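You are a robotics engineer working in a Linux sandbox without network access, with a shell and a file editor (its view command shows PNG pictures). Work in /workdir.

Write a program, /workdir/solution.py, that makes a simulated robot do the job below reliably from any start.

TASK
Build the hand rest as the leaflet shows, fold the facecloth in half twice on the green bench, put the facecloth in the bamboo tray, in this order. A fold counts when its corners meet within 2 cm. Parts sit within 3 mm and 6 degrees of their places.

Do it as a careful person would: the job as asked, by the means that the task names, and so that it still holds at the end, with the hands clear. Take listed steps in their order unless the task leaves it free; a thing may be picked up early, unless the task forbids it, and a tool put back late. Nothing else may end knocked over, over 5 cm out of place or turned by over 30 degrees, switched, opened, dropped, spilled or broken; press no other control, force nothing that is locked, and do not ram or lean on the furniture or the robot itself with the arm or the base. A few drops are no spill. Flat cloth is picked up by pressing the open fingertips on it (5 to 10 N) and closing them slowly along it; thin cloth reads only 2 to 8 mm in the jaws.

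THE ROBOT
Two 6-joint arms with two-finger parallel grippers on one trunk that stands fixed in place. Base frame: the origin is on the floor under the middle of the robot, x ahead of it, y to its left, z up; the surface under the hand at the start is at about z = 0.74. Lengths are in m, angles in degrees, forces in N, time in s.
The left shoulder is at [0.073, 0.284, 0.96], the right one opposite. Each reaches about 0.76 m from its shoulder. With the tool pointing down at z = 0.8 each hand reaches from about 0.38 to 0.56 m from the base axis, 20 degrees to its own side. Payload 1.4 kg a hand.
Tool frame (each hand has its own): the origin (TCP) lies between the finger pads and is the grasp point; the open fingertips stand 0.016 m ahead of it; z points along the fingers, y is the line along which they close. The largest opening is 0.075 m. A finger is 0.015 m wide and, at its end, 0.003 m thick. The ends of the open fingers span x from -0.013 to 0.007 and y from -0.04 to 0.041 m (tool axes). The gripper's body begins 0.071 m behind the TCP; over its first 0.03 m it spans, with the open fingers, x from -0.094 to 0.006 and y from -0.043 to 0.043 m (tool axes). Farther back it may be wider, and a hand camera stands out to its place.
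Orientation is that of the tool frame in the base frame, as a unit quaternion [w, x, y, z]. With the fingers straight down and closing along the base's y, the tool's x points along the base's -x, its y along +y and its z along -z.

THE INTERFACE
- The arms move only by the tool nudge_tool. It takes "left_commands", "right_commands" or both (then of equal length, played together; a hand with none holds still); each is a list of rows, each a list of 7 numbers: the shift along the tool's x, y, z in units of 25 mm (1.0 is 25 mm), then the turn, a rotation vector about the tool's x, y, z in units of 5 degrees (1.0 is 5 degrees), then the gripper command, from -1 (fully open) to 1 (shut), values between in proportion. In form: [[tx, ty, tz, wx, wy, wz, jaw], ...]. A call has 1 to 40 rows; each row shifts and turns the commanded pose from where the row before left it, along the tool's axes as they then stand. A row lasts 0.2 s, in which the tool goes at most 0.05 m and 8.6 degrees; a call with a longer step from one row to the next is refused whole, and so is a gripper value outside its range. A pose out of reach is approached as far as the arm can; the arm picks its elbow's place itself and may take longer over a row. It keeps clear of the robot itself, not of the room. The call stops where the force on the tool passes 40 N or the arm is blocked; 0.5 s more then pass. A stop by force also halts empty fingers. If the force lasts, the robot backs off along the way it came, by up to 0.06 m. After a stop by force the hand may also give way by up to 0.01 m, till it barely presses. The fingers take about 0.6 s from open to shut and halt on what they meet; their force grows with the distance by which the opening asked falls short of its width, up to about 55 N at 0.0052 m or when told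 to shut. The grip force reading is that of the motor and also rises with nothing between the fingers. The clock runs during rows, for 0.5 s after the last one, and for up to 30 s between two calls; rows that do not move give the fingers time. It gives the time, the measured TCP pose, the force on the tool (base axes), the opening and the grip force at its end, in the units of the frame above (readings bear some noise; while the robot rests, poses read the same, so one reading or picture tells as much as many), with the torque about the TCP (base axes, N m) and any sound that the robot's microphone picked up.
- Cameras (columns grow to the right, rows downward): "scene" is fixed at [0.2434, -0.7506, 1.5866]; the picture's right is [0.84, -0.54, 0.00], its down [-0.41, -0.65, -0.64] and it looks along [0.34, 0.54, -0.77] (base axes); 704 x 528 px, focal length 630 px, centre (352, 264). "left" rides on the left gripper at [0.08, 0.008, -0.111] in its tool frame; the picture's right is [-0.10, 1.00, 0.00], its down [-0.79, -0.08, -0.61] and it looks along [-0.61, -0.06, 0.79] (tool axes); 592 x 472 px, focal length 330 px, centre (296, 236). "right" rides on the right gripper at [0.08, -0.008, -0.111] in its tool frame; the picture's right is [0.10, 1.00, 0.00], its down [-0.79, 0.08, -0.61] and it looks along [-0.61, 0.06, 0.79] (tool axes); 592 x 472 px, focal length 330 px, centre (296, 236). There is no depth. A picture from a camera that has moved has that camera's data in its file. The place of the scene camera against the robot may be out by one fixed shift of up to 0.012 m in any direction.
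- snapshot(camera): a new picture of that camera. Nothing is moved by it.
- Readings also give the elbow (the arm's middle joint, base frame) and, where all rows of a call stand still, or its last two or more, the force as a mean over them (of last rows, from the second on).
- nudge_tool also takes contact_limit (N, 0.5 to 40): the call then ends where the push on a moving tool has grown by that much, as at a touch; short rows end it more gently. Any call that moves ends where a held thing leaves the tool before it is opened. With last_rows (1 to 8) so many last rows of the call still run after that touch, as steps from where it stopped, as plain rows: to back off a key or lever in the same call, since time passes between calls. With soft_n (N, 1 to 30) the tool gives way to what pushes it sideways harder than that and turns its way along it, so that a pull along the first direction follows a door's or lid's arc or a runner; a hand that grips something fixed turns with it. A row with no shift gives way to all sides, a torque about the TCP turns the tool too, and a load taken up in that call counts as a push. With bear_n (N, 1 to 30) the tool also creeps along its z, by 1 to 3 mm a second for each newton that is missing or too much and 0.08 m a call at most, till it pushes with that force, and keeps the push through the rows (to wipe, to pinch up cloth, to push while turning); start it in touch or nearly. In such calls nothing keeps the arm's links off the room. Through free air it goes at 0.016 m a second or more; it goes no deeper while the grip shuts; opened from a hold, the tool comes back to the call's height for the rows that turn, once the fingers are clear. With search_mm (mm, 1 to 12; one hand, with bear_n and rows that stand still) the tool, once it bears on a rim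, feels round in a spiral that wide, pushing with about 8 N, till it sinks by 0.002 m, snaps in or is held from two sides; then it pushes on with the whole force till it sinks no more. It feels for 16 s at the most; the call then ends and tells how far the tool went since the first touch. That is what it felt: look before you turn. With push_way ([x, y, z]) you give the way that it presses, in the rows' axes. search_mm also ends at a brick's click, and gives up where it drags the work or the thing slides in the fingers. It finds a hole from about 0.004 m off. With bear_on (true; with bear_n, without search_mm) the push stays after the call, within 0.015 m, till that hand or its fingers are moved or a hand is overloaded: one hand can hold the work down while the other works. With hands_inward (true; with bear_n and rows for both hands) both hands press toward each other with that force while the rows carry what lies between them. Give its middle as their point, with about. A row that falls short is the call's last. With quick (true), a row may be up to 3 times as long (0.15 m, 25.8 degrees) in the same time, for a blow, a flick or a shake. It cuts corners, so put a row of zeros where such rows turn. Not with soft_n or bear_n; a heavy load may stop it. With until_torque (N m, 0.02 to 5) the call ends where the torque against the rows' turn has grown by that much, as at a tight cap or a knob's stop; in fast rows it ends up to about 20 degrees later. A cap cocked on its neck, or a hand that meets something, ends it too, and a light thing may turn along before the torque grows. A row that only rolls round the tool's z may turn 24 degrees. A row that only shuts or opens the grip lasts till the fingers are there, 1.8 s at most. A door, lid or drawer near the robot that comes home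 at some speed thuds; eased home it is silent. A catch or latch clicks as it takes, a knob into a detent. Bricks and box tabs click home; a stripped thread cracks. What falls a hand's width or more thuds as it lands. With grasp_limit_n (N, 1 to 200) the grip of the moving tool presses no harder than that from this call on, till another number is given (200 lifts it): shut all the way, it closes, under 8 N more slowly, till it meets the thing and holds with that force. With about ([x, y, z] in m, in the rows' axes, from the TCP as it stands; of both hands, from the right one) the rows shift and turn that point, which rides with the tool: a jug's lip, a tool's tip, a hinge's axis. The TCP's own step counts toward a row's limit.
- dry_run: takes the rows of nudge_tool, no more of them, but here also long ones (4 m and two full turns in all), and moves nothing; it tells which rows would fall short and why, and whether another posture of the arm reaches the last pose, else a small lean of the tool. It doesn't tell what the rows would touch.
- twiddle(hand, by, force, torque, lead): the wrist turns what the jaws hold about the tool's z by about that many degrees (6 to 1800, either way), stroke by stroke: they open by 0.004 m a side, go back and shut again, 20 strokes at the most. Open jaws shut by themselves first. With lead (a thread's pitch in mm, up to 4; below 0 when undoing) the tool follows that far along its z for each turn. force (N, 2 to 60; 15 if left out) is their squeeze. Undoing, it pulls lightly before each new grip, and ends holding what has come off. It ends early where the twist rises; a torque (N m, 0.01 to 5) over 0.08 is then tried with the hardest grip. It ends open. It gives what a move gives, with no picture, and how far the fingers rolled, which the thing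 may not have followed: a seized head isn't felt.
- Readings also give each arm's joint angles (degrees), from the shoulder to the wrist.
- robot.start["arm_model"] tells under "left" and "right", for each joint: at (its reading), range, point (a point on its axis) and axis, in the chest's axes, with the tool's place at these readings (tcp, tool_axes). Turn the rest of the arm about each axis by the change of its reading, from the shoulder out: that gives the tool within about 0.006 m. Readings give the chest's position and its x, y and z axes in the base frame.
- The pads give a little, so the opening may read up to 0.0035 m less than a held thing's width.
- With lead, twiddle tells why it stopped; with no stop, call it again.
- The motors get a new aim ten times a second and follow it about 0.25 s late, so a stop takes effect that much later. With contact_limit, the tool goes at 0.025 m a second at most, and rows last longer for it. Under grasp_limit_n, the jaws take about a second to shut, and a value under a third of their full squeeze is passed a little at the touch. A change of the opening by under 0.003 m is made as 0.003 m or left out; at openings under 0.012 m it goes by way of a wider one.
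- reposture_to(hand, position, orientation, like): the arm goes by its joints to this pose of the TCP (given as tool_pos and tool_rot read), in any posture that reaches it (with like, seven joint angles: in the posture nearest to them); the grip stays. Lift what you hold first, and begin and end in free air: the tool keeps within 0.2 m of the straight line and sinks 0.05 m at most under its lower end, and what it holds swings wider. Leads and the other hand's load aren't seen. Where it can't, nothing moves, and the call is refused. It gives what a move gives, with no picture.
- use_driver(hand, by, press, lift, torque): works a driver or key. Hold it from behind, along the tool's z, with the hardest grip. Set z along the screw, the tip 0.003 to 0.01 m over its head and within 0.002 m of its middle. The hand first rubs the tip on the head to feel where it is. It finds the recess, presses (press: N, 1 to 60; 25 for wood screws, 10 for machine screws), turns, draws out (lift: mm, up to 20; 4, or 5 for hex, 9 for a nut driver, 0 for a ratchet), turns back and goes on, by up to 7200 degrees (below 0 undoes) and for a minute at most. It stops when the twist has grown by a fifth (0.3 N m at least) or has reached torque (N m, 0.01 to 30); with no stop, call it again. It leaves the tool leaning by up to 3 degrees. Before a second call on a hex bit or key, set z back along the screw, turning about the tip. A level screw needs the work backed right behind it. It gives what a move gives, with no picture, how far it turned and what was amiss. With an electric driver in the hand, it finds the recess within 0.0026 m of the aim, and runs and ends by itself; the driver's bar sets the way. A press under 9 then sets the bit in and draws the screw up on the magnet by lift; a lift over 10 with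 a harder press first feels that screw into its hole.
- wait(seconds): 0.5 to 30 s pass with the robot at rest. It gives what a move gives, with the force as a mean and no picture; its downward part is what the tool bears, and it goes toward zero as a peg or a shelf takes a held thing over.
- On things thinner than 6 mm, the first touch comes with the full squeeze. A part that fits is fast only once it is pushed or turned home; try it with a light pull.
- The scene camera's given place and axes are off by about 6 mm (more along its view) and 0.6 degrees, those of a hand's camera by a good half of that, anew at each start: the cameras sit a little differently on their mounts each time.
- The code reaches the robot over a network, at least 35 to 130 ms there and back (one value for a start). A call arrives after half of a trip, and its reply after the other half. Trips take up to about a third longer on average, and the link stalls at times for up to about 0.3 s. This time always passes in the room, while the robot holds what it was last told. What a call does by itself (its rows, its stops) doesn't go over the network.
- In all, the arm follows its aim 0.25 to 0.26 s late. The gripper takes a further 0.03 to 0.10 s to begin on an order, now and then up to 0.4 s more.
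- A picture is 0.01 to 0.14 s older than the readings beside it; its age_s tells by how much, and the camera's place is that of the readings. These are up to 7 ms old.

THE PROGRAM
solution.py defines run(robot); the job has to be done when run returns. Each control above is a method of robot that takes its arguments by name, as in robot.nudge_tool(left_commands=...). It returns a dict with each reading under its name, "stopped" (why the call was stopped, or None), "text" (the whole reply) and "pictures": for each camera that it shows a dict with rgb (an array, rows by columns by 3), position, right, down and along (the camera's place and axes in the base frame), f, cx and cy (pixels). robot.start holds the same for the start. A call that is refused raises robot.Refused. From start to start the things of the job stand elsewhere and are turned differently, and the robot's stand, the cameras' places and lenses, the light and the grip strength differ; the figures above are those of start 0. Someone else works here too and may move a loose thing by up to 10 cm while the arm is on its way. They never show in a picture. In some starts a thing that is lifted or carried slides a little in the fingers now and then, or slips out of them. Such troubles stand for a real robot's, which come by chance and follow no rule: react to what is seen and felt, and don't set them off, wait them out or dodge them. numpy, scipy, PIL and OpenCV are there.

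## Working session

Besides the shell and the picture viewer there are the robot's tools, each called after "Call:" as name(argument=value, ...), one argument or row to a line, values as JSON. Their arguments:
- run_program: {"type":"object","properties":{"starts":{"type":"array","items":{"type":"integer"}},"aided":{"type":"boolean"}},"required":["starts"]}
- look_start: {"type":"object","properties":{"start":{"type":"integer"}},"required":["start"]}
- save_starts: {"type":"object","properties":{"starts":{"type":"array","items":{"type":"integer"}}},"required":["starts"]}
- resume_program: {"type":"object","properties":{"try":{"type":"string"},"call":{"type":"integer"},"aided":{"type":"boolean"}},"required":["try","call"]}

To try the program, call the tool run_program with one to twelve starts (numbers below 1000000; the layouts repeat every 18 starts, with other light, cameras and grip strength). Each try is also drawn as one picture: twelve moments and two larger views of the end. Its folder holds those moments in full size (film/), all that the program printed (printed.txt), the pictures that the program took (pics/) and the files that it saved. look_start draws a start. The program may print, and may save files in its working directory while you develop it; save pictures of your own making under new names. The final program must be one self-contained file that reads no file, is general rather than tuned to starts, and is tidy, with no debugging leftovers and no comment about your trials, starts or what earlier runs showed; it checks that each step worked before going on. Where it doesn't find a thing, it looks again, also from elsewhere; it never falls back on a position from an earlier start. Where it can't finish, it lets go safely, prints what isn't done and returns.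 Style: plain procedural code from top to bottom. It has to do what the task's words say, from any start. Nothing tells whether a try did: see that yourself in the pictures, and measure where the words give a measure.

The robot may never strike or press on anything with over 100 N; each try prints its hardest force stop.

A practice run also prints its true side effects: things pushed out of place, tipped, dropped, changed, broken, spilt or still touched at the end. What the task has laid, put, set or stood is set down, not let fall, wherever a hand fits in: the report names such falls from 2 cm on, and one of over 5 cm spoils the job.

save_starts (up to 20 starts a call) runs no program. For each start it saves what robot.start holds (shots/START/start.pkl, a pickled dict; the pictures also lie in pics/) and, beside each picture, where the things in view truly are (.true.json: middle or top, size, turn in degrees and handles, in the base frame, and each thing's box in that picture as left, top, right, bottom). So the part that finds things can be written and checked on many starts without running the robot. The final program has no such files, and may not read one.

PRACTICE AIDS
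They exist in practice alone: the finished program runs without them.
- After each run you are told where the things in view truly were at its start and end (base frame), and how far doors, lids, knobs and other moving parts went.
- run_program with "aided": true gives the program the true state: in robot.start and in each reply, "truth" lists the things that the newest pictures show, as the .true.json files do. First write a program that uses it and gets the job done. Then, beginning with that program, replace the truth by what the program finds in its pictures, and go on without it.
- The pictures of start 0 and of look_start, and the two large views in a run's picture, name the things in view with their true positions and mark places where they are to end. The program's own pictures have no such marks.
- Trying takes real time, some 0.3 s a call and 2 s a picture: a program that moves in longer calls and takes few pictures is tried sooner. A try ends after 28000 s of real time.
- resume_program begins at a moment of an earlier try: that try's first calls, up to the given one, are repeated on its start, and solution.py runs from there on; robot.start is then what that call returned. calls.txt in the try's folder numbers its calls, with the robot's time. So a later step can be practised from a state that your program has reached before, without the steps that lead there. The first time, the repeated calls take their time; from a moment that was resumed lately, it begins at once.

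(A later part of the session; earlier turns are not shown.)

```bash
cd /workdir; cat src/a_base.py src/f_reach.py
```

```text
import cv2
import numpy as np
from scipy import ndimage
from scipy.optimize import least_squares
from scipy.spatial.transform import Rotation

UP = np.array([0.0, 0.0, 1.0])
HANDS = ("left", "right")
MAX_OPENING = 0.075
TIP = 0.016
S = {}


class Unfinished(Exception):
    """A step that could not be brought about."""


# ---------------------------------------------------------------- geometry

def unit(v):
    v = np.asarray(v, float)
    return v / max(np.linalg.norm(v), 1e-12)


def wrap(angle, period=360.0):
    return (angle + period / 2) % period - period / 2


def way(heading):
    return np.array([np.cos(np.radians(heading)), np.sin(np.radians(heading)), 0.0])


def heading_of(v):
    return float(np.degrees(np.arctan2(v[1], v[0])))


def turn(axis, degrees):
    return Rotation.from_rotvec(unit(axis) * np.radians(degrees)).as_matrix()


def ramp(value, zero, one):
    return np.clip((value - zero) / (one - zero), 0, 1)


def rotvec(R):
    return Rotation.from_matrix(R).as_rotvec()


def frame(R, p):
    T = np.eye(4)
    T[:3, :3] = R
    T[:3, 3] = p
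    return T


def inverse(T):
    return frame(T[:3, :3].T, -T[:3, :3].T @ T[:3, 3])


def apply(T, points):
    return np.asarray(points, float) @ T[:3, :3].T + T[:3, 3]


def shifted(T, v):
    return frame(T[:3, :3], T[:3, 3] + v)


def nudge(x):
    """The pose for a shift and a rotation vector."""
    return frame(Rotation.from_rotvec(x[3:]).as_matrix(), x[:3])


def offset(A, B):
    """The shift and rotation vector, in A's axes, that lead to B."""
    D = inverse(A) @ B
    return np.concatenate([D[:3, 3], rotvec(D[:3, :3])])


def spread(*sizes):
    """Covariance of a pose from its three shifts (m) and three turns (degrees)."""
    return np.diag((np.concatenate([sizes[:3], np.radians(sizes[3:])]) + 1e-7) ** 2)


def blend(A, B, s):
    R = A[:3, :3] @ Rotation.from_rotvec(s * rotvec(A[:3, :3].T @ B[:3, :3])).as_matrix()
    return frame(R, (1 - s) * A[:3, 3] + s * B[:3, 3])


def down_pose(p, heading, pitch=0.0, roll=0.0):
    """Fingers down, camera looking along heading; pitch swings the tips that way, roll to its left."""
    ahead, left = way(heading), way(heading + 90)
    R = np.column_stack([-ahead, left, -UP])
    return frame(turn(ahead, roll) @ turn(left, -pitch) @ R, p)


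# ---------------------------------------------------------------- arm model

def read_arm_model(start):
    chest = frame(np.array(start["chest axes"]).T, start["chest position"])
    S["arm"] = {}
    for hand in HANDS:
        model = start["arm_model"][hand]
        P, A, at = apply(chest, model["point"]), np.array(model["axis"]), model["at"]
        wrist = P[5] + A[5] * np.dot(P[6] - P[5], A[5])
        upper, fore = P[3] - P[1], P[4] - P[3]
        bend = np.degrees(np.arccos(np.dot(unit(upper), unit(fore))))
        S["arm"][hand] = dict(
            base=np.array([P[0][0], P[0][1], P[1][2]]), offset=np.linalg.norm((P[1] - P[0])[:2]),
            links=[np.linalg.norm(v) for v in (upper, fore, wrist - P[4])],
            wrist=np.array(model["tool_axes"]) @ (wrist - apply(chest, model["tcp"])),
            kink=at[3] - bend, range=np.array(model["range"])[[0, 1, 3, 4, 5, 6]], sign=A[0][2])


def joints(hand, T):
    """Joint angles for a tool pose and the length by which the arm could still stretch."""
    arm = S["arm"][hand]
    l1, l2, l3 = arm["links"]
    z = T[:3, 2]
    w = apply(T, arm["wrist"]) - arm["base"]
    azimuth = heading_of(w)
    out, side = way(azimuth), way(azimuth + 90)
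    slope = np.arctan2(z @ out, z[2]) % (2 * np.pi)
    r = w @ out - arm["offset"] - l3 * np.sin(slope)
    h = w[2] - l3 * np.cos(slope)
    d = np.hypot(r, h)
    bend = np.arccos(np.clip((d * d - l1 * l1 - l2 * l2) / (2 * l1 * l2), -1, 1))
    q2 = np.degrees(np.arctan2(r, h) - np.arctan2(l2 * np.sin(bend), l1 + l2 * np.cos(bend)))
    q3 = np.degrees(bend) + arm["kink"]
    q5 = 90 - np.degrees(np.arcsin(np.clip(z @ side, -1, 1))) * arm["sign"]
    y0 = unit(side - z * (z @ side))
    q6 = np.degrees(np.arctan2(np.cross(y0, T[:3, 1]) @ z, y0 @ T[:3, 1])) * arm["sign"]
    return np.array([azimuth * arm["sign"], q2, q3, np.degrees(slope) - q2 - q3, q5, q6]), l1 + l2 - d


def tool_at(hand, q):
    """The tool pose for these joint angles."""
    arm = S["arm"][hand]
    out, side = way(q[0] * arm["sign"]), way(q[0] * arm["sign"] + 90)
    slopes = np.radians([q[1], q[1] + q[2] - arm["kink"], q[1] + q[2] + q[3]])
    links = np.outer(np.sin(slopes), out) + np.outer(np.cos(slopes), UP)
    swing = np.radians(90 - q[4]) * arm["sign"]
    z = np.cos(swing) * links[2] + np.sin(swing) * side
    y = turn(z, q[5] * arm["sign"]) @ unit(side - z * (z @ side))
    R = np.column_stack([np.cross(y, z), y, z])
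    return frame(R, arm["base"] + arm["offset"] * out + arm["links"] @ links - R @ arm["wrist"])


def joint_axes(hand, T):
    """A point on each joint's axis and its direction, with the tool at T."""
    arm = S["arm"][hand]
    l1, l2, l3 = arm["links"]
    q = joints(hand, T)[0]
    out, side = way(q[0] * arm["sign"]), way(q[0] * arm["sign"] + 90)
    link = lambda angle: np.sin(np.radians(angle)) * out + np.cos(np.radians(angle)) * UP
    shoulder, wrist = arm["base"] + arm["offset"] * out, apply(T, arm["wrist"])
    last = link(q[1] + q[2] + q[3])
    points = [arm["base"], shoulder, shoulder + l1 * link(q[1]), wrist - l3 * last, wrist, wrist]
    return np.array(points), np.array([UP, side, side, side, np.cross(side, last), T[:3, 2]])


def bent(hand, T, angles):
    """The tool's pose once the joints have turned on by these angles (radians)."""
    points, axes = joint_axes(hand, T)
    for point, R in zip(points[::-1], Rotation.from_rotvec(axes * angles[:, None]).as_matrix()[::-1]):
        T = frame(R, point - R @ point) @ T
    return T


# ---------------------------------------------------------------- moving

def take(reply):
    S["now"] = reply
    return reply


def pose(hand):
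    w, x, y, z = S["now"][hand + "_tool_rot"]
    return frame(Rotation.from_quat([x, y, z, w]).as_matrix(), S["now"][hand + "_tool_pos"])


def opening(hand):
    return S["now"][hand + "_opening"]


def jaw_value(width):
    return float(np.clip(1 - 2 * width / MAX_OPENING, -1, 1))


def row(A, B, width):
    D = inverse(A) @ B
    return [*map(float, D[:3, 3] / 0.025), *map(float, np.degrees(rotvec(D[:3, :3])) / 5), jaw_value(width)]


def play(paths, widths=None, **options):
    """Run each hand through its list of commanded poses, one a row."""
    rows = {}
    for hand, path in paths.items():
        asked = np.broadcast_to((widths or {}).get(hand, S["jaw"][hand]), len(path))
        rows[hand] = [row(A, B, w) for A, B, w in zip([S["aim"][hand]] + list(path), path, asked)]
        S["jaw"][hand] = float(asked[-1])
    count = len(next(iter(rows.values())))
    for i in range(0, count, 40):
        reply = take(S["robot"].nudge_tool(**{h + "_commands": r[i:i + 40] for h, r in rows.items()}, **options))
        reply["short"] = "out of reach" in reply["text"]
        if reply["stopped"] or reply["short"]:
            log_cut(reply)  #dev
            break
    for hand, path in paths.items():
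        S["aim"][hand] = pose(hand) if reply["stopped"] or reply["short"] or options.get("bear_n") else path[-1]
    return reply


def route(legs, speed, spin=30.0):
    """For each hand, poses along straight legs through its goals, in step with each other and eased at both ends."""
    knots = {hand: [S["aim"][hand]] + list(goals) for hand, goals in legs.items()}
    times = np.max([[max(np.linalg.norm(B[:3, 3] - A[:3, 3]) / speed, np.degrees(np.linalg.norm(offset(A, B)[3:])) / spin, 1e-6)
                     for A, B in zip(poses, poses[1:])] for poses in knots.values()], axis=0)
    ends = np.concatenate([[0], np.cumsum(times)])
    n = int(np.ceil(ends[-1] / 0.2)) + 2
    steps = np.minimum(np.minimum(np.arange(n) + 1, n - np.arange(n)), 2.0) ** 1.3
    stages = np.interp(np.cumsum(steps) / steps.sum() * ends[-1], ends, np.arange(len(ends)) - 1e-9)
    return {hand: [blend(poses[int(s)], poses[int(s) + 1], s % 1) for s in stages] for hand, poses in knots.items()}


def sweep(hand, A, B):
    """Poses from A to B with the joints turning evenly."""
    a, b = joints(hand, A)[0], joints(hand, B)[0]
    return [tool_at(hand, a + s * (b - a)) for s in np.linspace(0, 1, int(np.abs(b - a).max() / 8) + 3)[1:-1]] + [B]


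def move(hand, *goals, speed=0.18, width=None, **options):
    return play(route({hand: goals}, speed), None if width is None else {hand: width}, **options)


def set_jaws(hand, width, rows=1, **options):
    widths = np.linspace(S["jaw"][hand], width, rows + 1)[1:]
    return play({hand: [S["aim"][hand]] * rows}, {hand: widths}, **options)


def begin(robot):
    S.clear()
    S["robot"] = robot
    take(robot.start)
    read_arm_model(robot.start)
    S["aim"] = {hand: pose(hand) for hand in HANDS}
    S["jaw"] = {hand: MAX_OPENING for hand in HANDS}


# ---------------------------------------------------------------- moving among things

def box_points(low, high, step):
    grid = np.stack(np.meshgrid(*[np.linspace(a, b, int((b - a) / step) + 2) for a, b in zip(low, high)]), -1).reshape(-1, 3)
    return grid[(np.isclose(grid, low) | np.isclose(grid, high)).any(1)]


FINGER_POINTS = np.vstack([FINGER_OUT[:1], FINGER_IN[:2], walk(FINGER_OUT, 0.008)[0], walk(FINGER_IN, 0.008)[0]])
BODY_POINTS = np.vstack([box_points((-0.094, -0.055, -0.10), (0.008, 0.055, -0.071), 0.022),
                         box_points((-0.08, -0.036, -0.21), (-0.008, 0.036, -0.13), 0.04),
                         box_points((0.03, -0.025, -0.135), (0.10, 0.025, -0.095), 0.03)])


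def gripper_points(width):
    finger = FINGER_POINTS + [0, width / 2, 0]
    return np.vstack([finger, finger * [1, -1, 1], BODY_POINTS])


OPEN_GRIPPER = gripper_points(MAX_OPENING)


def slack(hand, T):
    """Degrees left to the nearest joint stop; a nearly straight arm and the robot's own stand count as stops."""
    arm, (q, stretch), points = S["arm"][hand], joints(hand, T), apply(T, OPEN_GRIPPER)
    stand = np.maximum(np.maximum(points[:, 0] - 0.167, points[:, 2] - 0.877), np.abs(points[:, 1]) - 0.425).min()
    column = np.linalg.norm(points[:, :2] - arm["base"][:2], axis=1).min() - 0.078
    return min((q - arm["range"][:, 0]).min(), (arm["range"][:, 1] - q).min(), 150 - q[2], 1000 * min(stretch - 0.008, stand, column))


def within_reach(hand, T):
    """T, with the tool leaning outward as little as the arm needs to get there."""
    axis = way(heading_of(T[:3, 3] - S["arm"][hand]["base"]) - 90)
    options = [frame(turn(axis, lean) @ T[:3, :3], T[:3, 3]) for lean in range(0, 43, 3)]
    return max(options, key=lambda P: min(slack(hand, P), 3.0))


def obstacles(but=None):
    if not S["bamboo"]:
        return []
    return part_boxes(but) + [(tray() @ frame(np.eye(3), middle), size) for middle, size in TRAY_BOXES]


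def clearance(points, boxes):
    """The least distance from these points to the boxes and the bench."""
    least = points[:, 2].min() - BENCH_Z
    for B, size in boxes:
        gap = np.abs((points - B[:3, 3]) @ B[:3, :3]) - np.array(size) / 2
        least = min(least, (np.linalg.norm(np.maximum(gap, 0), axis=1) + np.minimum(gap.max(1), 0)).min())
    return least


def go(hand, *goals, **options):
    """Straight legs to true poses."""
    return move(hand, *[reading_for(hand, goal) for goal in goals], **options)


def travel(hand, goal, load=None, width=None, speed=0.2, but=None):
    """Rise as little as is needed to clear everything, swing over, and come down to goal."""
    boxes, points = obstacles(but), gripper_points(max(S["jaw"][hand], opening(hand), width or 0))
    if S["cloth"]:
        boxes.append((frame(np.eye(3), S["cloth"]["middle"]), (0.36, 0.36, 0.07)))
    points = points if load is None else np.vstack([points, load])
    for _ in range(3):
        start = here(hand)
        for height in np.arange(min(start[2, 3], goal[2, 3]), 1.2, 0.01):
            A, B = (within_reach(hand, shifted(T, UP * (height - T[2, 3]))) if height > T[2, 3] else T for T in (start, goal))
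            path = sweep(hand, A, B)
            checks = [blend(P, Q, s) for P, Q in zip([A] + path, path) for s in (0, 0.5, 1)]
            if all(clearance(apply(T, points), boxes) > 0.014 for T in checks):
                break
        A, B = reading_for(hand, A), reading_for(hand, B)
        reply = move(hand, *[A][:int(height > start[2, 3])], *sweep(hand, A, B), speed=speed, width=width)
        if not (reply["short"] or reply["stopped"]) or np.linalg.norm(pose(hand)[:3, 3] - B[:3, 3]) < 0.02:
            return go(hand, goal, speed=speed) if height > goal[2, 3] else reply
    return reply


def correct(hand, goal):
    """Add what the soft arm still lacks of goal to its command."""
    miss = offset(pose(hand), reading_for(hand, goal))
    return move(hand, S["aim"][hand] @ nudge(miss), speed=0.06)


def settle(hand, goal, within=0.0012, tries=3):
    for _ in range(tries):
        miss = offset(here(hand), goal)
        if np.linalg.norm(miss[:3]) + 0.04 * np.linalg.norm(miss[3:]) < within or correct(hand, goal)["stopped"]:
            break


def ease_off(hand):
    """Take the push off what the hand bears on: a stop on touch sets its command to where it is."""
    for _ in range(3):
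        if move(hand, shifted(S["aim"][hand], -0.008 * UP), speed=0.02, contact_limit=0.5)["stopped"]:
            break


def rise(hand, height, speed=0.08):
    """Lift straight up by at least about this much."""
    top = pose(hand)[2, 3] + height
    for _ in range(4):
        if pose(hand)[2, 3] < top - 0.006:
            reply = move(hand, shifted(S["aim"][hand], (top - pose(hand)[2, 3]) * UP), speed=speed)
            if reply["stopped"] or reply["short"]:
                break


def vantage(hand, target, distance, swing=0.0):
    """A pose from which the hand's camera sees target above the fingers, or as near to one as the arm gets."""
    base, options = S["arm"][hand]["base"], []
    for more in np.arange(0, 0.3, 0.03):
        for pitch in range(-20, 45, 5):
            T = down_pose([0, 0, 0], heading_of(target - base) + swing, pitch)
            T = shifted(T, target - apply(T @ S["mount"][hand], (distance + more) * unit([0, -0.27, 1])))
            room = min(slack(hand, T) - 8, 500 * (np.linalg.norm((T[:3, 3] - base)[:2]) - 0.16), 500 * (T[0, 3] - 0.16))
            options.append((abs(pitch) + 300 * more - 20 * min(room, 0), T))
    return min(options, key=lambda option: option[0])[1]


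def parking(hand):
    base = S["arm"][hand]["base"]
    heading = 45 * np.sign(base[1])
    return down_pose(base * [1, 1, 0] + 0.24 * way(heading) + 0.97 * UP, heading)


def park(hand):
    if np.linalg.norm(here(hand)[:3, 3] - parking(hand)[:3, 3]) > 0.04:
        travel(hand, parking(hand), width=MAX_OPENING, speed=0.25)


def other(hand):
    return HANDS[1 - HANDS.index(hand)]
```

```bash
cd /workdir; cat src/h_cloth.py src/i_handle.py
```

```text
# ---------------------------------------------------------------- seeing the cloth and the free bench

CLOTH_Z = BENCH_Z + 0.004
MAP_LOW, MAP_HIGH, MAP_STEP = np.array([-0.05, -0.55]), np.array([0.95, 0.95]), 0.0025
UNSEEN, OTHER, GREEN, PINK = range(4)


def colours(view):
    """Each pixel's class: the bench's green, the cloth's pink or something else."""
    red, yellow, _ = np.moveaxis(tints(view["smooth"]), -1, 0)
    green = (red < -0.05) & (yellow - red > 0.21)
    pink = (red > 0.14) & (red - 1.6 * yellow > 0.14)
    classes = np.select([pink, green], [PINK, GREEN], OTHER).astype(np.uint8)
    paint_boxes(classes, view, part_boxes(), OTHER)
    return classes * view["free"]


def chart(view, z=CLOTH_Z):
    """The picture's classes laid out on the bench."""
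    _, pixels, seen = top_view(view, z, MAP_LOW, MAP_HIGH, MAP_STEP)
    return sample(colours(view), pixels, nearest=True) * seen


def cells(points):
    """The chart's column and row for places on the bench."""
    return ((np.asarray(points)[..., :2] - MAP_LOW) / MAP_STEP)[..., ::-1]


def places(columns_rows, z=CLOTH_Z):
    xy = MAP_LOW + MAP_STEP * np.asarray(columns_rows, float)[..., ::-1]
    return np.concatenate([xy, np.full_like(xy[..., :1], z)], -1)


def disc(radius):
    return cv2.getStructuringElement(cv2.MORPH_ELLIPSE, (2 * int(round(radius / MAP_STEP)) + 1,) * 2)


def cloth_in(classes):
    """The cloth in a chart: its cells, outline, area and middle, and the places where it runs out of sight."""
    pink = cv2.morphologyEx((classes == PINK).astype(np.uint8), cv2.MORPH_CLOSE, disc(0.0025))
    contours = cv2.findContours(pink, cv2.RETR_EXTERNAL, cv2.CHAIN_APPROX_NONE)[0]
    contour = max(contours, key=cv2.contourArea, default=None)
    if contour is None or cv2.contourArea(contour) * MAP_STEP ** 2 < 0.003:
        return None
    mask = cv2.drawContours(np.zeros_like(pink), [contour], 0, 1, -1)
    outline = places(contour[:, 0])
    hidden = sample(cv2.dilate((classes == UNSEEN).astype(np.uint8), disc(0.005)), contour[:, 0], nearest=True) > 0
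    return dict(mask=mask, outline=outline, area=mask.sum() * MAP_STEP ** 2, hidden=outline[hidden],
                middle=places(np.argwhere(mask).mean(0)[::-1]))


def lookout(hand, target, avoid=None):
    """A high pose from which the camera sees the bench round target as steeply and as freely as may be."""
    base, options = S["arm"][hand]["base"], []
    for swing in range(-90, 91, 30):
        for pitch in range(-30, 31, 10):
            for roll in range(-30, 31, 10):
                R = down_pose([0, 0, 0], heading_of(target - base) + swing, pitch, roll)
                ray = apply(R @ S["mount"][hand], unit([0, -0.27, 1])) - (R @ S["mount"][hand])[:3, 3]
                for distance in (0.55, 0.48):
                    T = shifted(R, target - distance * ray - (R @ S["mount"][hand])[:3, 3])
                    cost = np.degrees(np.arccos(-ray[2])) + 150 * (0.55 - distance) + 0.05 * abs(swing)
                    cost += 20 * max(0, 6 - slack(hand, T)) + 500 * max(0, 0.2 - T[0, 3])
                    if avoid is not None:
                        cost += max(0, 60 - np.degrees(np.linalg.norm(offset(avoid, T)[3:])))
                    options.append((cost, T))
    return min(options, key=lambda option: option[0])[1]


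def meet_tray(hand):
    """Calibrate the second hand on the tray, as far as it gets a good view of it."""
    for T in (vantage(hand, tray()[:3, 3], 0.40), lookout(hand, tray()[:3, 3]), vantage(hand, tray()[:3, 3], 0.46, 25)):
        travel(hand, T, width=MAX_OPENING, speed=0.25)
        view = look(hand)
        fit = see_tray(view, part_boxes(), need=0.8, tries=80)
        log('meet', hand, round(fit['share'], 2), fit['count'])  #dev
        note_bench(chart(view))
        if fit["good"]:
            return note_bamboo(view)


def nearest_hand(p):
    return min(HANDS, key=lambda hand: np.linalg.norm(p - S["arm"][hand]["base"]))


def survey(target=None):
    """Look from above, and elsewhere if need be, till the whole cloth is seen; gives the cloth."""
    spots = [np.array([x, y, CLOTH_Z]) for x, y in ((0.45, 0.2), (0.3, 0.55), (0.45, -0.15), (0.6, 0.45), (0.3, -0.5))]
    classes, T, cloth, hand = None, None, None, None
    for _ in range(7):
        if target is None:
            guess = cloth_in(chart(view_of(S["robot"].snapshot(camera="scene")["pictures"]["scene"]))) if len(spots) == 5 else None
            spots = [guess["middle"]] * bool(guess) + spots if guess else spots
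            target, classes = spots.pop(0), None
        if classes is None and (hand is None or hand != nearest_hand(target)):
            hand = nearest_hand(target)
            park(other(hand))
        T = lookout(hand, target, T)
        travel(hand, T, width=MAX_OPENING, speed=0.25)
        view = look(hand)
        see_tray(view, part_boxes(), need=0.8)
        new = chart(view)
        note_bench(new)
        cloth = cloth_in(new)
        classes = new if classes is None or (cloth and not len(cloth["hidden"])) else np.where(classes == UNSEEN, new, classes)
        cloth = cloth_in(classes)
        log('  survey', hand, cloth and (round(float(cloth['area']), 4), len(cloth['hidden']), cloth['middle'][:2]))  #dev
        if cloth and len(cloth["hidden"]) < 4:
            break
        target = cloth and (cloth["middle"] + cloth["hidden"].mean(0)) / 2
    if not cloth:
        raise Unfinished("the facecloth was not found")
    S["cloth"] = cloth
    return cloth


def note_bench(classes):
    """Add a chart to what is known of the bench, and find what stands on it besides the tray."""
    S["bench"] = np.maximum(S["bench"], np.minimum(classes, GREEN))
    free = cv2.morphologyEx((S["bench"] == GREEN).astype(np.uint8), cv2.MORPH_CLOSE, disc(0.008))
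    S["free"] = cv2.morphologyEx(free, cv2.MORPH_OPEN, disc(0.012))
    rest = np.zeros_like(free)
    if S["free"].any():
        cv2.fillConvexPoly(rest, cv2.convexHull(cv2.findNonZero(S["free"])), 1)
    corners = apply(tray(), ring(np.add(TRAY_SIZE[:2], 0.09), 0.02, 0)[0])
    cv2.fillConvexPoly(rest, np.round(cells(corners)).astype(np.int32), 0)
    rest[:int(cells([0.3, 0])[1])] = 0
    rest = cv2.morphologyEx(rest * (S["bench"] == OTHER) * (1 - free), cv2.MORPH_OPEN, disc(0.015))
    S["distance"] = cv2.distanceTransform(1 - rest, cv2.DIST_L2, 3) * MAP_STEP


def corners_of(cloth, arm=0.03):
    """The outline's corners in turn: place, inward direction, angle and index on the outline."""
    outline = walk(np.vstack([cloth["outline"], cloth["outline"][:1]]), 0.002)[0]
    outline = ndimage.gaussian_filter1d(outline, 1.0, axis=0, mode="wrap")
    if np.cross(outline, np.roll(outline, -1, 0))[:, 2].sum() < 0:
        outline = outline[::-1]
    n = int(arm / 0.002)
    ahead, back = np.roll(outline, -n, 0) - outline, np.roll(outline, n, 0) - outline
    angles = np.degrees(np.arctan2(np.cross(ahead, back)[:, 2], (ahead * back).sum(1))) % 360
    peaks = np.flatnonzero((angles == ndimage.minimum_filter1d(angles, 2 * n, mode="wrap")) & (angles < 150))
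    return outline, [dict(p=outline[k], inward=unit(unit(ahead[k]) + unit(back[k])), angle=angles[k], index=k) for k in peaks]


def sharp_corner(view, p):
    """The square corner of the cloth near p in this picture, where its two straight edges meet; None if there is none."""
    cloth = cloth_in(chart(view))
    if not cloth:
        return None
    outline, corners = corners_of(cloth)
    seen = np.linalg.norm(outline[:, None] - np.vstack([cloth["hidden"], [9, 9, 9]]), axis=2).min(1) > 0.004
    for corner in sorted(corners, key=lambda c: np.linalg.norm(c["p"] - p)):
        lines = []
        for sign in (1, -1):
            k = (corner["index"] + sign * np.arange(5, 35)) % len(outline)
            arc = outline[k[np.cumprod(seen[k]) > 0]]
            if len(arc) >= 8:
                along = np.linalg.svd(arc - arc.mean(0))[2][0]
                lines.append((arc.mean(0), along * np.sign(along @ (arc[-1] - arc[0]))))
        if len(lines) == 2 and abs(lines[0][1] @ lines[1][1]) < 0.6 and np.linalg.norm(corner["p"] - p) < 0.05:
            (a, u), (b, v) = lines
            s = np.linalg.solve(np.column_stack([u, -v])[:2], (b - a)[:2])[0]
            return dict(corner, p=a + s * u, inward=unit(u + v))
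    return None


# ---------------------------------------------------------------- handling the cloth

SIDE = 0.30
HANG_Z = BENCH_Z + 0.30
STIFFNESS = np.array([80.0, 80.0, 80.0, 10.0, 10.0, 10.0])
SIDES = dict(left=1, right=-1)


def tips(T):
    return apply(T, [0, 0, TIP])


def tip_pose(p, heading, pitch=0.0):
    T = down_pose(p, heading, pitch)
    return shifted(T, -TIP * T[:3, 2])


def leaning(hand, p, heading):
    """The fingertips at p, the tool leaning outward as little as the arm needs."""
    axis, upright = way(heading_of(p - S["arm"][hand]["base"]) - 90), down_pose(p, heading)[:3, :3]
    options = [turn(axis, lean) @ upright for lean in [*range(0, 61, 2), *range(-2, -21, -2)]]
    return max((frame(R, p - TIP * R[:, 2]) for R in options), key=lambda T: min(slack(hand, T), 6.0))


def strain(hand, points, height):
    """How awkward it is for a hand to have its fingertips this high over these places."""
    r = np.linalg.norm((np.asarray(points) - S["arm"][hand]["base"])[..., :2], axis=-1)
    high = (height - BENCH_Z) / (HANG_Z - BENCH_Z)
    lean = np.maximum(r - 0.47 + 0.15 * high, 0) * (215 - 35 * high)
    return lean ** 2 / 30 + 3000 * np.maximum(0.25 - r, 0) + 3000 * np.maximum(0.22 - np.asarray(points)[..., 0], 0)


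def crowding(points):
    """Cost of cloth at these places (the last but one axis) for lying off the free bench or near other things."""
    at = cells(points)
    local = np.abs(apply(inverse(tray()), points)[..., :2]) - np.array(TRAY_SIZE[:2]) / 2
    rest = np.abs(apply(inverse(seat_pose(BRIDGE)), points)[..., :2]) - np.array(SIZE["bridge"][:2]) / 2
    inside = sample(cv2.distanceTransform(S["free"], cv2.DIST_L2, 3) * MAP_STEP, at, nearest=True)
    lacks = [0.015 - inside, 0.05 - sample(S["distance"], at), 0.03 - local.max(-1), 0.08 - rest.max(-1)]
    return 2500 * np.maximum(lacks, 0).max(-1).sum(0) + 5 * (inside == 0).sum(-1)


def work_square():
    """The place and direction for the spread cloth that suit both arms best."""
    xs, ys, yaws = (a.ravel() for a in np.meshgrid(np.arange(0.3, 0.56, 0.01), np.arange(-0.2, 0.5, 0.01), np.arange(-60, 61, 10)))
    frames = np.array([frame(turn(UP, yaw), [x, y, CLOTH_Z]) for x, y, yaw in zip(xs, ys, yaws)])

    def spots(local):
        return np.einsum("nij,kj->nki", frames[:, :3, :3], np.array(local, float)) + frames[:, None, :3, 3]
    cost = crowding(spots(ring((SIDE, SIDE), 0.002, 0, step=0.07)[0].tolist() + [[x, y, 0] for x in (-0.14, 0.14) for y in (-0.14, 0.14)]))
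    for hand, side in SIDES.items():
        cost += strain(hand, spots([[0.125, 0.12 * side, 0], [-0.125, 0.12 * side, 0]]), BENCH_Z).sum(1)
        cost += 0.5 * strain(hand, spots([[-0.17, 0.12 * side, 0]]), HANG_Z)[:, 0]
    log('square', frames[cost.argmin()][:2, 3], yaws[cost.argmin()], round(cost.min()))  #dev
    return frames[cost.argmin()]


def plan_pinch(hand, p, closing, leeway=0):
    """Cost and pose of the best way to have both fingertips on the bench at p, closing about along this heading."""
    boxes, points, plans = obstacles(), gripper_points(0.05), []
    for heading in [closing + flip + d for flip in (90, -90) for d in range(-leeway, leeway + 1, 10)]:
        for pitch in range(-15, 41, 5):
            T = tip_pose([*p[:2], BENCH_Z], heading, pitch)
            reach = min(slack(hand, T), slack(hand, shifted(T, 0.06 * UP)) + 3)
            cost = abs(pitch) + 0.25 * abs(wrap(heading - closing - 90, 180)) + 15 * max(0, 7 - reach)
            if reach > -5:
                at = apply(shifted(T, 0.015 * UP), points)
                room = min(clearance(at, boxes), (sample(S["distance"], cells(at)) + 0.2 * (at[:, 2] - BENCH_Z)).min() - 0.025)
                cost += 1e4 * max(0, 0.012 - room) + 0.03 * abs(joints(hand, T)[0][5])
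            plans.append((cost, T))
    return min(plans, key=lambda plan: plan[0])


def apart(poses):
    """The gap between the two arms' grippers and links."""
    clouds = [np.vstack([apply(T, OPEN_GRIPPER), walk(joint_axes(hand, T)[0][1:5], 0.03)[0]]) for hand, T in poses.items()]
    return np.linalg.norm(clouds[0][:, None] - clouds[1], axis=2).min()


def cloth_shift(view, p, radius=0.11, reach=0.06):
    """By how much the cloth round p lies elsewhere in this picture than in the survey; None if it looks different."""
    classes, r, m = chart(view), int(radius / MAP_STEP), int(reach / MAP_STEP)
    around = lambda image, n: sample(image, np.stack(np.meshgrid(*[np.arange(-n, n + 1)] * 2), -1) + np.round(cells(p)), nearest=True)
    known = around(S["cloth"]["mask"], r).astype(np.float32)
    pink, green = (around((classes == kind).astype(np.float32), r + m) for kind in (PINK, GREEN))
    window = disc(radius).astype(np.float32)[:2 * r + 1, :2 * r + 1]
    count = lambda image, weights: cv2.matchTemplate(image, weights * window, cv2.TM_CCORR)
    wrong = (count(pink, 1 - known) + count(green, known) + 5) / (count(pink + green, 1) + 5)
    steps = (np.indices(wrong.shape) - m) * MAP_STEP
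    best = np.unravel_index((wrong + 5 * (steps ** 2).sum(0)).argmin(), wrong.shape)
    log('  shift', view['hand'], mm(steps[(slice(None), *best)]), round(float(wrong[best]), 3))  #dev
    return np.array([steps[0][best], steps[1][best], 0]) if wrong[best] < 0.08 else None


def hover(hand, T):
    """Go above a pinch and look; gives the pinch as this hand sees it, or None if the cloth is not as surveyed."""
    above = leaning(hand, tips(T) + 0.07 * UP, heading_of(-T[:3, 0]))
    travel(hand, shifted(T, 0.07 * UP) if slack(hand, shifted(T, 0.07 * UP)) > 0 else above, width=MAX_OPENING, speed=0.25)
    shift = cloth_shift(look(hand), tips(T))
    return None if shift is None else shifted(T, shift)


def pressing(hand, force):
    """The command under which the soft arm presses this much harder with its fingertips, without sliding."""
    points, axes = joint_axes(hand, pose(hand))
    torques = (np.cross(tips(pose(hand)) - points, -force * UP) * axes).sum(1)
    return bent(hand, S["aim"][hand], torques / STIFFNESS)


def push(hand):
    return S["now"][hand + "_contact_force"][2]


def pinch(hand, T, width=0.04, force=7.0, draw=(0, 0, 0), rows=8):
    """Press the open fingertips on the cloth, close them slowly and lift a little; True if cloth is held."""
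    S["jaw"][hand] = width
    correct(hand, shifted(T, 0.025 * UP))
    correct(hand, shifted(T, 0.012 * UP))
    if np.linalg.norm((tips(here(hand)) - tips(T))[:2]) > 0.002:
        correct(hand, shifted(T, 0.010 * UP))
    free = push(hand)
    vlog('  above', hand, mm(tips(here(hand)) - tips(T)), S['now'][hand + '_contact_force'])  #dev
    for step in (tips(here(hand))[2] - BENCH_Z + 0.002, 0.006, 0.006, 0.006, 0.006):
        before = pose(hand)[2, 3]
        move(hand, shifted(S["aim"][hand], -step * UP), speed=0.04)
        vlog('  touch', mm(tips(here(hand)) - tips(T)), S['now'][hand + '_contact_force'])  #dev
        if push(hand) > max(free, 0) + 1.5 and before - pose(hand)[2, 3] < step - 0.003:
            break
    light = S["aim"][hand]
    move(hand, pressing(hand, max(force - push(hand), 2.0)), speed=0.04)
    vlog('  press', mm(tips(here(hand)) - tips(T)), S['now'][hand + '_contact_force'])  #dev
    stages = np.linspace(0, 1, rows + 1)[1:]
    play({hand: [shifted(S["aim"][hand], s * np.add(draw, -0.001 * UP)) for s in stages]}, {hand: width * (1 - stages)})
    set_jaws(hand, 0.0)
    log('  shut', hand, mm(tips(here(hand)) - tips(T)), S['now'][hand + '_contact_force'], opening(hand))  #dev
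    feel_bench(hand, BENCH_Z + 0.001)
    move(hand, shifted(light, draw), shifted(light, np.add(draw, 0.03 * UP)), speed=0.06)
    return holds_cloth(hand)


def holds_cloth(hand):
    return opening(hand) > 0.0012


def let_go(hands, back=(0, 0, 0), width=0.03):
    """Open the fingers and lift them off the cloth."""
    play({hand: [S["aim"][hand]] * 3 for hand in hands}, {hand: width for hand in hands})
    play(route({hand: [shifted(S["aim"][hand], np.add(back, 0.06 * UP))] for hand in hands}, 0.08))


def carry(paths, speed=0.1):
    """Take the fingertips of each hand through its (place, heading) pairs."""
    return play(route({hand: [reading_for(hand, leaning(hand, p, heading)) for p, heading in path] for hand, path in paths.items()}, speed))


def facing(hand):
    """The heading of a hand's tool, were it stood upright."""
    R = here(hand)[:3, :3]
    return heading_of(-Rotation.align_vectors([-UP], [R[:, 2]])[0].as_matrix() @ R[:, 0])


def corner_pairs(cloth):
    """Pairs of corners that may end one edge of the cloth, the likeliest first."""
    outline, corners = corners_of(cloth)
    pairs = []
    for a in corners:
        for b in corners:
            chord = b["p"] - a["p"]
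            arc = np.roll(outline, -a["index"], 0)[:(b["index"] - a["index"]) % len(outline) + 1]
            if 0.1 < np.linalg.norm(chord) < SIDE + 0.025:
                bulge = np.abs(np.cross(arc - a["p"], unit(chord))[:, 2]).max()
                merit = np.linalg.norm(chord) - 1.5 * bulge - 0.0007 * (abs(a["angle"] - 90) + abs(b["angle"] - 90))
                pairs.append((merit, a, b))
    return sorted(pairs, key=lambda pair: -pair[0])


def plan_pair(a, b):
    """Cost and poses of pinching two corners, one with each hand."""
    plans = []
    for pair in ((a, b), (b, a)):
        pinches = {hand: plan_pinch(hand, c["p"] + 0.024 * c["inward"], heading_of(c["inward"]), 40) for hand, c in zip(HANDS, pair)}
        poses = {hand: plan[1] for hand, plan in pinches.items()}
        crossed = max(0, abs(wrap(heading_of(pair[0]["p"] - pair[1]["p"]) - heading_of(S["square"][:3, 1]))) - 90)
        plans.append((sum(plan[0] for plan in pinches.values()) + 3e3 * max(0, 0.08 - apart(poses)) + crossed, poses))
    return min(plans, key=lambda plan: plan[0])


def drag(cloth, a, b):
    """Slide the cloth by its middle to where both hands reach these two corners."""
    shifts = np.array([[x, y, 0] for x in np.arange(-0.1, 0.11, 0.01) for y in np.arange(-0.1, 0.11, 0.01)])
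    cost = 100 * np.linalg.norm(shifts, axis=1)
    shifts = shifts + (S["square"][:3, 3] - cloth["middle"])
    cost += crowding(shifts[:, None] + cloth["outline"][::20])
    cost += np.min([sum(strain(hand, c["p"] + shifts, BENCH_Z) for hand, c in zip(HANDS, pair)) for pair in ((a, b), (b, a))], axis=0)
    shift = shifts[cost.argmin()]
    p = cloth["middle"] + 0.04 * unit(shift)
    hand = min(HANDS, key=lambda h: strain(h, [p, p + shift], BENCH_Z).sum())
    park(other(hand))
    log('drag', hand, shift)  #dev
    T = hover(hand, plan_pinch(hand, p, heading_of(shift), 90)[1])
    if T is None:
        return cloth["middle"]
    if pinch(hand, T, 0.05):
        carry({hand: [(tips(T) + s * shift + 0.03 * UP, facing(hand)) for s in np.linspace(0, 1, 5)]})
    let_go([hand], width=0.05)
    return cloth["middle"] + shift


def hang_and_lay(width):
    """With a corner in each hand: lift the cloth till it hangs free, and lay it out over the work square."""
    square = S["square"]
    left, right = (tips(here(hand)) for hand in HANDS)
    yaw, across = heading_of(square[:3, 0]), heading_of(left - right) - 90
    turned = wrap(yaw - across)
    headings = {hand: facing(hand) for hand in HANDS}

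    def held(middle, share):
        for hand, side in SIDES.items():
            p = middle + side * width / 2 * way(across + 90 + share * turned)
            outward = heading_of(p - S["arm"][hand]["base"])
            paths[hand].append((p, outward + np.clip(wrap(headings[hand] + share * turned - outward), -100, 100)))
    paths, start, top = dict(left=[], right=[]), (left + right) / 2, apply(square, [-0.17, 0, HANG_Z - CLOTH_Z])
    for s in np.linspace(0, 1, 8)[1:]:
        held(start + (top - start) * [s ** 2, s ** 2, s], s ** 2)
    carry(paths, 0.12)
    cshow('hang')  #dev
    paths = dict(left=[], right=[])
    for s, z in ((-0.16, 0.26), (-0.12, 0.23), (-0.05, 0.17), (0.02, 0.11), (0.08, 0.055), (0.125, 0.015)):
        held(apply(square, [s, 0, z]), 1.0)
    carry(paths, 0.1)
    log('  laid', [(mm(tips(here(h)) - paths[h][-1][0]).tolist(), opening(h)) for h in HANDS])  #dev


def spread_out(cloth):
    """One step toward a flat cloth on the work square; gives the place where it then lies."""
    pairs = corner_pairs(cloth)
    plans = [(plan_pair(a, b), merit, a, b) for merit, a, b in pairs[:3] if merit > pairs[0][0] - 0.03]
    (cost, poses), merit, a, b = min(plans, key=lambda plan: plan[0][0] - 1000 * plan[1])
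    log('pairs', [(round(p[0][0]), round(float(p[1]), 3), p[2]['p'][:2].round(2).tolist(), p[3]['p'][:2].round(2).tolist()) for p in plans])  #dev
    if cost > 110:
        return drag(cloth, a, b)
    width = np.linalg.norm(tips(poses["left"]) - tips(poses["right"]))
    for hand in HANDS:
        poses[hand] = hover(hand, poses[hand])
        if poses[hand] is None:
            return cloth["middle"]
    held = [hand for hand in HANDS if pinch(hand, poses[hand])]
    if len(held) == 2:
        hang_and_lay(min(width, 0.24))
    let_go(HANDS)
    return S["square"][:3, 3] if len(held) == 2 else cloth["middle"]
```

```bash
cd /workdir; cat src/z_dev.py src/d_calib.py src/c_things.py; cat exp/v5.py build.sh
```

```text
# ---------------------------------------------------------------- dev only
import pickle, time, os
np.set_printoptions(precision=4, suppress=True, linewidth=200)
NAME = {'leg': 'brass leg', 'bridge': 'walnut bridge', 'cushion': 'wrist cushion'}

def truth(name, key='centre'):
    return [t for t in S.get('truth') or [] if t['name'] == NAME.get(name, name) and key in t]

def tframe(t): return frame(turn(UP, t['yaw']), t['centre'])

def log(*a):
    with open('log.txt', 'a') as f: print(f"[{S['now']['t']:6.1f}]", *a, file=f)

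def slim(r): return {k: v for k, v in r.items() if k not in ('pictures', 'truth', 'arm_model')}

class Spy:
    def __init__(self, robot):
        self.r = robot; self.Refused = robot.Refused; self.start = robot.start; self.n = 0
        if 'arm_model' not in self.start:
            self.start = dict(self.start, arm_model=pickle.load(open('/workdir/shots/0/start.pkl', 'rb'))['arm_model'])
    def snapshot(self, camera):
        r = self.r.snapshot(camera=camera); self.n += 1
        if 'truth' in r: S['truth'] = r['truth']
        import inspect as _inspect
        tag = S.pop('tag', None) or [f.function for f in _inspect.stack(0)[1:] if f.function not in ('look', 'snap', '<listcomp>', '<dictcomp>')][0]
        keep = {k: S[k] for k in S if k not in ('robot', 'now', 'truth', 'arm', 'views')}
        p = dict(r['pictures'][camera]); p['rgb'] = np.asarray(p['rgb'], np.uint8)
        pickle.dump(dict(pic=p, cam=camera, tag=tag, truth=r.get('truth'), now=slim(S['now']), S=keep), open(f'snap_{self.n:03d}_{camera}_{tag}.pkl', 'wb'))
        return r
    def __getattr__(self, name):
        def call(**kw):
            r = getattr(self.r, name)(**kw)
            with open('calls.pkl', 'ab') as f: pickle.dump(dict(name=name, kw=kw, reply=slim(r), aim=dict(S['aim'])), f)
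            return r
        return call

def snap(cam, tag=''):
    S['tag'] = tag
    return S['robot'].snapshot(camera=cam)['pictures'][cam]

def dev_begin(robot):
    spy = Spy(robot); begin(spy); S['truth'] = robot.start.get('truth')

def show(tag, hand):
    r = S['now']
    D = inverse(S['aim'][hand]) @ pose(hand)
    log(f"{tag:10s} {hand[0]} p={here(hand)[:3,3] if 'x' in S else pose(hand)[:3,3]} err={((pose(hand)[:3,3]-S['aim'][hand][:3,3])*1000).round(1)} rot={np.degrees(rotvec(D[:3,:3])).round(1)} F={r[hand+'_contact_force']} open={r[hand+'_opening']} ff={r[hand+'_finger_force']} stop={r['stopped']}")

def mm(x): return (np.array(x) * [1000, 1000, 1000, 57.3, 57.3, 57.3][:len(x)]).round(1)

def in_tray(kind):
    t = truth('bamboo tray')
    if not t: return []
    T = tframe(t[0])
    return [(mm(apply(inverse(T), p['centre'])).tolist(), round(wrap(p['yaw'] - t[0]['yaw'], 180)), p.get('tilt')) for p in truth(kind)]

def off_truth(kind, T):
    t = truth('bamboo tray')
    if not t or not truth(kind): return ''
    mine = apply(inverse(tray()), T[:3, 3])
    return 'err ' + str(mm(min((mine - apply(inverse(tframe(t[0])), p['centre']) for p in truth(kind)), key=np.linalg.norm)))

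def cloth():
    t = truth('facecloth')
    return t[0] if t else None

def cshow(tag, cam='scene'):
    if not S.get('truth'): return
    snap(cam, tag); c = cloth()
    if c:
        C = np.array(c['own_corners'])
        log('TRUTH', tag, 'open', c.get('lies_open'), 'top', c.get('top_z'), (C * 1000).round().astype(int).tolist(), 'sides', (np.linalg.norm(C - np.roll(C, -1, 0), axis=1) * 1000).round().astype(int).tolist(), {k: v for k, v in c.items() if k not in ('name', 'box', 'corners', 'centre', 'top_z', 'own_corners', 'lies_open')} or '')
    return c

def prepare(robot):
    dev_begin(robot); start_filter(S['robot'].start)
    S.update(loose=[], built={}, bamboo={}, bench=0, cloth=None)
    view = find_tray(S['robot'].start); note_parts(view); first = view['hand']
    note_bench(chart(view))
    park(first)
    meet_tray(other(first))
    return first

def log_cut(reply):
    import re
    why = re.findall(r'\(row \d+: ([^)]*)\)', reply['text'])[:1] or str(reply['stopped'])[:90]
    if 'force on the tool changed' not in str(why) and S.get('cut') != str(why)[:25] + str(int(reply['t'] / 8)):
        S['cut'] = str(why)[:25] + str(int(reply['t'] / 8)); log('  cut short:', why)

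def revive(robot, folder, t=None):
    import glob
    dev_begin(robot)
    rs = [pickle.load(open(f, 'rb')) for f in sorted(glob.glob('/workdir/runs/' + folder + '/snap_*'))]
    r = [r for r in rs if r['now']['t'] <= S['now']['t'] + 0.3][-1]
    S.update(r['S']); S['truth'] = r['truth']

def vlog(*a):
    if S.get('verbose'): log(*a)


# ---------------------------------------------------------------- where the hands truly are
# A Kalman filter keeps, for each arm, the errors of its joint readings, of its base, of its camera's mount and
# a rest that changes with the posture; and the tray's place. Every picture of the tray improves them.

JOINTS, BASE, MOUNT, REST = slice(0, 6), slice(6, 9), slice(9, 15), slice(15, 21)
ARM = dict(left=slice(0, 21), right=slice(21, 42))
TRAY = slice(42, 45)
REST_DOUBT = spread(0.0015, 0.0015, 0.0015, 0.3, 0.3, 0.3)
FIT_DOUBT = spread(0.0003, 0.0003, 0.0004, 0.12, 0.12, 0.05)


def true_pose(hand, T, x=None):
    """Where the tool is when it reads T."""
    x = (S["x"] if x is None else x)[ARM[hand]]
    T, rest = bent(hand, T, x[JOINTS]), nudge(x[REST])
    return frame(rest[:3, :3] @ T[:3, :3], T[:3, 3] + x[BASE] + rest[:3, 3])


def reading_for(hand, goal):
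    """What the tool reads when it truly is at goal."""
    T = goal
    for _ in range(3):
        T = goal @ inverse(true_pose(hand, T)) @ T
    return T


def here(hand):
    return true_pose(hand, pose(hand))


def mount(hand, x=None):
    return S["mount"][hand] @ nudge((S["x"] if x is None else x)[ARM[hand]][MOUNT])


def tray(x=None):
    px, py, yaw = (S["x"] if x is None else x)[TRAY]
    return frame(turn(UP, np.degrees(yaw)), [px, py, BENCH_Z + TRAY_SIZE[2] / 2])


def loosen(part, doubt, keep=1.0):
    """Let a part of the filter's state fade toward zero and grow less sure."""
    S["x"][part] *= keep
    S["P"][part, :] *= keep
    S["P"][:, part] *= keep
    S["P"][part, part] += doubt


def sensitivity(place, x):
    """How the pose place(x) changes with each entry of the state."""
    T = place(x)
    return np.column_stack([offset(T, place(x + 1e-6 * e)) / 1e-6 for e in np.eye(len(x))])


def learn(view, edges, place, blockers=(), start=None, need=0.6, hop=0.0, tries=10):
    """Fit a shape whose pose in the camera should be place(state); a good fit improves the state."""
    x, P = S["x"], S["P"]
    H = sensitivity(place, x)
    doubt, T = H @ P @ H.T + FIT_DOUBT, view["T"] @ place(x)
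    fit = best_fit(view, edges, T, doubt, blockers, tries, max(0.85, need), hop=hop) if start is None else \
        fit_edges(view, edges, start, doubt, blockers, (2.5, 1.5, 1.0), T)
    fit["good"] = fit["share"] > need and fit["count"] >= 40
    if fit["good"]:
        gain = P @ H.T @ np.linalg.inv(doubt)
        error = offset(T, fit["T"])
        wanted = place(x) @ nudge(H @ gain @ error + offset(T @ nudge(error), fit["T"]))
        S["x"] = x + gain @ error
        S["x"] = S["x"] + gain @ offset(place(S["x"]), wanted)
        S["P"] = P - gain @ (doubt - fit["doubt"]) @ gain.T
    return fit


def start_filter(start):
    arm_doubt = np.concatenate([np.full(6, np.radians(2.3)) ** 2, np.full(3, 0.008) ** 2,
                                np.diag(spread(0.002, 0.002, 0.0035, 0.2, 0.2, 0.2)), np.diag(REST_DOUBT)])
    S["x"], S["P"] = np.zeros(45), np.diag(np.concatenate([arm_doubt, arm_doubt, np.ones(3)]))
    S["mount"] = {hand: inverse(pose(hand)) @ view_of(start["pictures"][hand])["T"] for hand in HANDS}
    S["looked"], S["fingers seen"] = {hand: pose(hand) for hand in HANDS}, {hand: False for hand in HANDS}


def placed(view):
    """Give a hand's picture the best known place of its camera."""
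    view["tool"] = true_pose(view["hand"], view["read"])
    view["T"] = view["tool"] @ mount(view["hand"])
    return view


def hand_view(hand, picture):
    moved = offset(S["looked"][hand], pose(hand))
    keep = np.exp(-np.linalg.norm(moved[:3]) / 0.25 - np.linalg.norm(moved[3:]) / 1.2 - 0.01)
    first = ARM[hand].start
    loosen(slice(first + REST.start, first + REST.stop), (1 - keep ** 2) * REST_DOUBT, keep)
    S["looked"][hand] = pose(hand)
    view = dict(view_of(picture), hand=hand, read=pose(hand))
    if not S["fingers seen"][hand] and opening(hand) > 0.07:
        S["fingers seen"][hand] = learn(dict(view, T=S["mount"][hand]), finger_edges(opening(hand)),
                                        lambda x: inverse(mount(hand, x)), need=0.9)["good"]
    mask_gripper(view, mount(hand), opening(hand))
    return placed(view)


def look(hand):
    return hand_view(hand, S["robot"].snapshot(camera=hand)["pictures"][hand])


def see_tray(view, blockers=(), start=None, need=0.7, tries=10):
    """Fit the tray in a hand's picture and learn from it."""
    hand = view["hand"]
    loosen(TRAY, np.diag([0.0002, 0.0002, 0.001]) ** 2)
    fit = learn(view, TRAY_EDGES, lambda x: inverse(true_pose(hand, view["read"], x) @ mount(hand, x)) @ tray(x),
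                blockers, start, need, 0.007, tries)
    placed(view)
    return fit


def feel_bench(hand, height):
    """Learn from fingertips that bear on something at this height."""
    def tip_height(x):
        return apply(true_pose(hand, pose(hand), x), [0, 0, TIP])[2]
    H = np.array([tip_height(S["x"] + 1e-6 * e) - tip_height(S["x"]) for e in np.eye(len(S["x"]))]) / 1e-6
    gain = S["P"] @ H / (H @ S["P"] @ H + 0.004 ** 2)
    S["x"] = S["x"] + gain * (height - tip_height(S["x"]))
    S["P"] = S["P"] - np.outer(gain, H @ S["P"])


# ---------------------------------------------------------------- the kit (each frame in the middle of its part)

BENCH_Z = 0.74
TRAY_SIZE = (0.235, 0.286, 0.022)
WELL_SIZE, WELL_MIDDLE, WELL_FLOOR = (0.219, 0.209), (0.0, -0.031), -0.004
HOLES, HOLE_WIDTH = ((-0.0697, 0.1105), (0.0697, 0.1105)), 0.0243
POCKETS, POCKET_SIZE = ((-0.0507, 0.0), (0.0507, 0.0)), (0.0813, 0.0396)
SIZE = dict(leg=(0.0228, 0.0228, 0.070), bridge=(0.198, 0.0495, 0.019), cushion=(0.080, 0.038, 0.024))

TRAY_EDGES = join(
    edge(ring(TRAY_SIZE[:2], 0.0115, 0.0099)), edge(ring((0.234, 0.2855), 0.0115, -0.011), facing=1),
    edge(ring(WELL_SIZE, 0.006, 0.0098, WELL_MIDDLE), bright=1),
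    *[edge(ring((HOLE_WIDTH, HOLE_WIDTH), HOLE_WIDTH / 2, 0.0095, hole), bright=1) for hole in HOLES])
TOP_EDGES = dict(bridge=join(*[edge(ring(POCKET_SIZE, 0.0, 0.008, pocket, 0.003), bright=1) for pocket in POCKETS]),
                 cushion=edge(ring(SIZE["cushion"][:2], 0.003, -0.007, step=0.003), facing=1, bright=-1))


def body(size, layers):
    """Points on a convex part, from its layers: height, inset and corner radius."""
    angles = [way(a) for a in np.arange(0, 360, 10) + 5]
    return np.array([np.sign(d) * [size[0] / 2 - inset - r, size[1] / 2 - inset - r, 0] + r * d + z * UP
                     for z, inset, r in layers for d in angles])


SURFACE = dict(
    leg=body(SIZE["leg"], [(s * z, inset, 0.0114 - inset) for s in (-1, 1) for z, inset in ((0.035, 0.0015), (0.0335, 0))]),
    bridge=body(SIZE["bridge"], [(-0.0095, 0, 0.005), (0.0088, 0, 0.005), (0.0095, 0.0007, 0.0043)]),
    cushion=body(SIZE["cushion"], [(-0.0115, 0.0002, 0.003), (-0.007, 0, 0.003), (0.006, 0.0006, 0.006),
                                   (0.009, 0.0015, 0.005), (0.011, 0.004, 0.003), (0.0117, 0.007, 0.0)]))


def edges_of(kind, squeeze=1.0):
    """The edges of a part as a function of the eye's place; squeeze: the share of its width left in a grip."""
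    scale = np.array([1.0, squeeze, 1.0])

    def edges(eye):
        outline = silhouette(SURFACE[kind] * scale, eye, 0.002 if kind == "leg" else 0.003)
        if kind in TOP_EDGES and eye[2] > 0.02:
            return join(outline, dict(TOP_EDGES[kind], p=TOP_EDGES[kind]["p"] * scale))
        return outline
    return edges


# The places in the order of the leaflet: the part, its middle in the tray's frame and how deep it sinks in.
SEATS = [("leg", (*HOLES[0], 0.031), 0.015), ("leg", (*HOLES[1], 0.031), 0.015), ("bridge", (0.0, HOLES[0][1], 0.065), 0.0105),
         ("cushion", (POCKETS[0][0], HOLES[0][1], 0.081), 0.0055), ("cushion", (POCKETS[1][0], HOLES[0][1], 0.081), 0.0055)]
TRAY_BOXES = [((0, 0.108, 0), (0.235, 0.070, 0.022)), ((0, -0.139, 0), (0.235, 0.008, 0.022)), ((0, 0, -0.0075), (0.235, 0.286, 0.007)),
              ((-0.1135, 0, 0), (0.008, 0.286, 0.022)), ((0.1135, 0, 0), (0.008, 0.286, 0.022))]
# sheet of chosen snapshots: v5.py run starts pattern cols scale
exec(open('/workdir/dev.py').read())
import re
ims=[];labels=[]
for s in sys.argv[2].split(','):
    for f in sorted(glob.glob(f'/workdir/runs/{sys.argv[1]}_start{s}/snap_*')):
        if re.search(sys.argv[3],f):
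            r=load(f); im=r['pic']['rgb']
            ims.append(cv2.resize(im,(592,444))[20:420] if r['cam']=='scene' else im[:int(os.environ.get("ROWS",400))]); labels.append(f"{s} {os.path.basename(f)[5:-4]} {r['now']['t']:.0f}")
sheet(ims,'/workdir/pics/a.png',int(sys.argv[4]),float(sys.argv[5]),labels)
print(len(ims))
#!/bin/bash
# usage: build.sh exp/file.py  -> solution.py = library + dev helpers + experiment
cd /workdir
cat src/[a-y]_*.py src/z_dev.py "$1" > solution.py && python3 -c "import ast;ast.parse(open('solution.py').read())"
```

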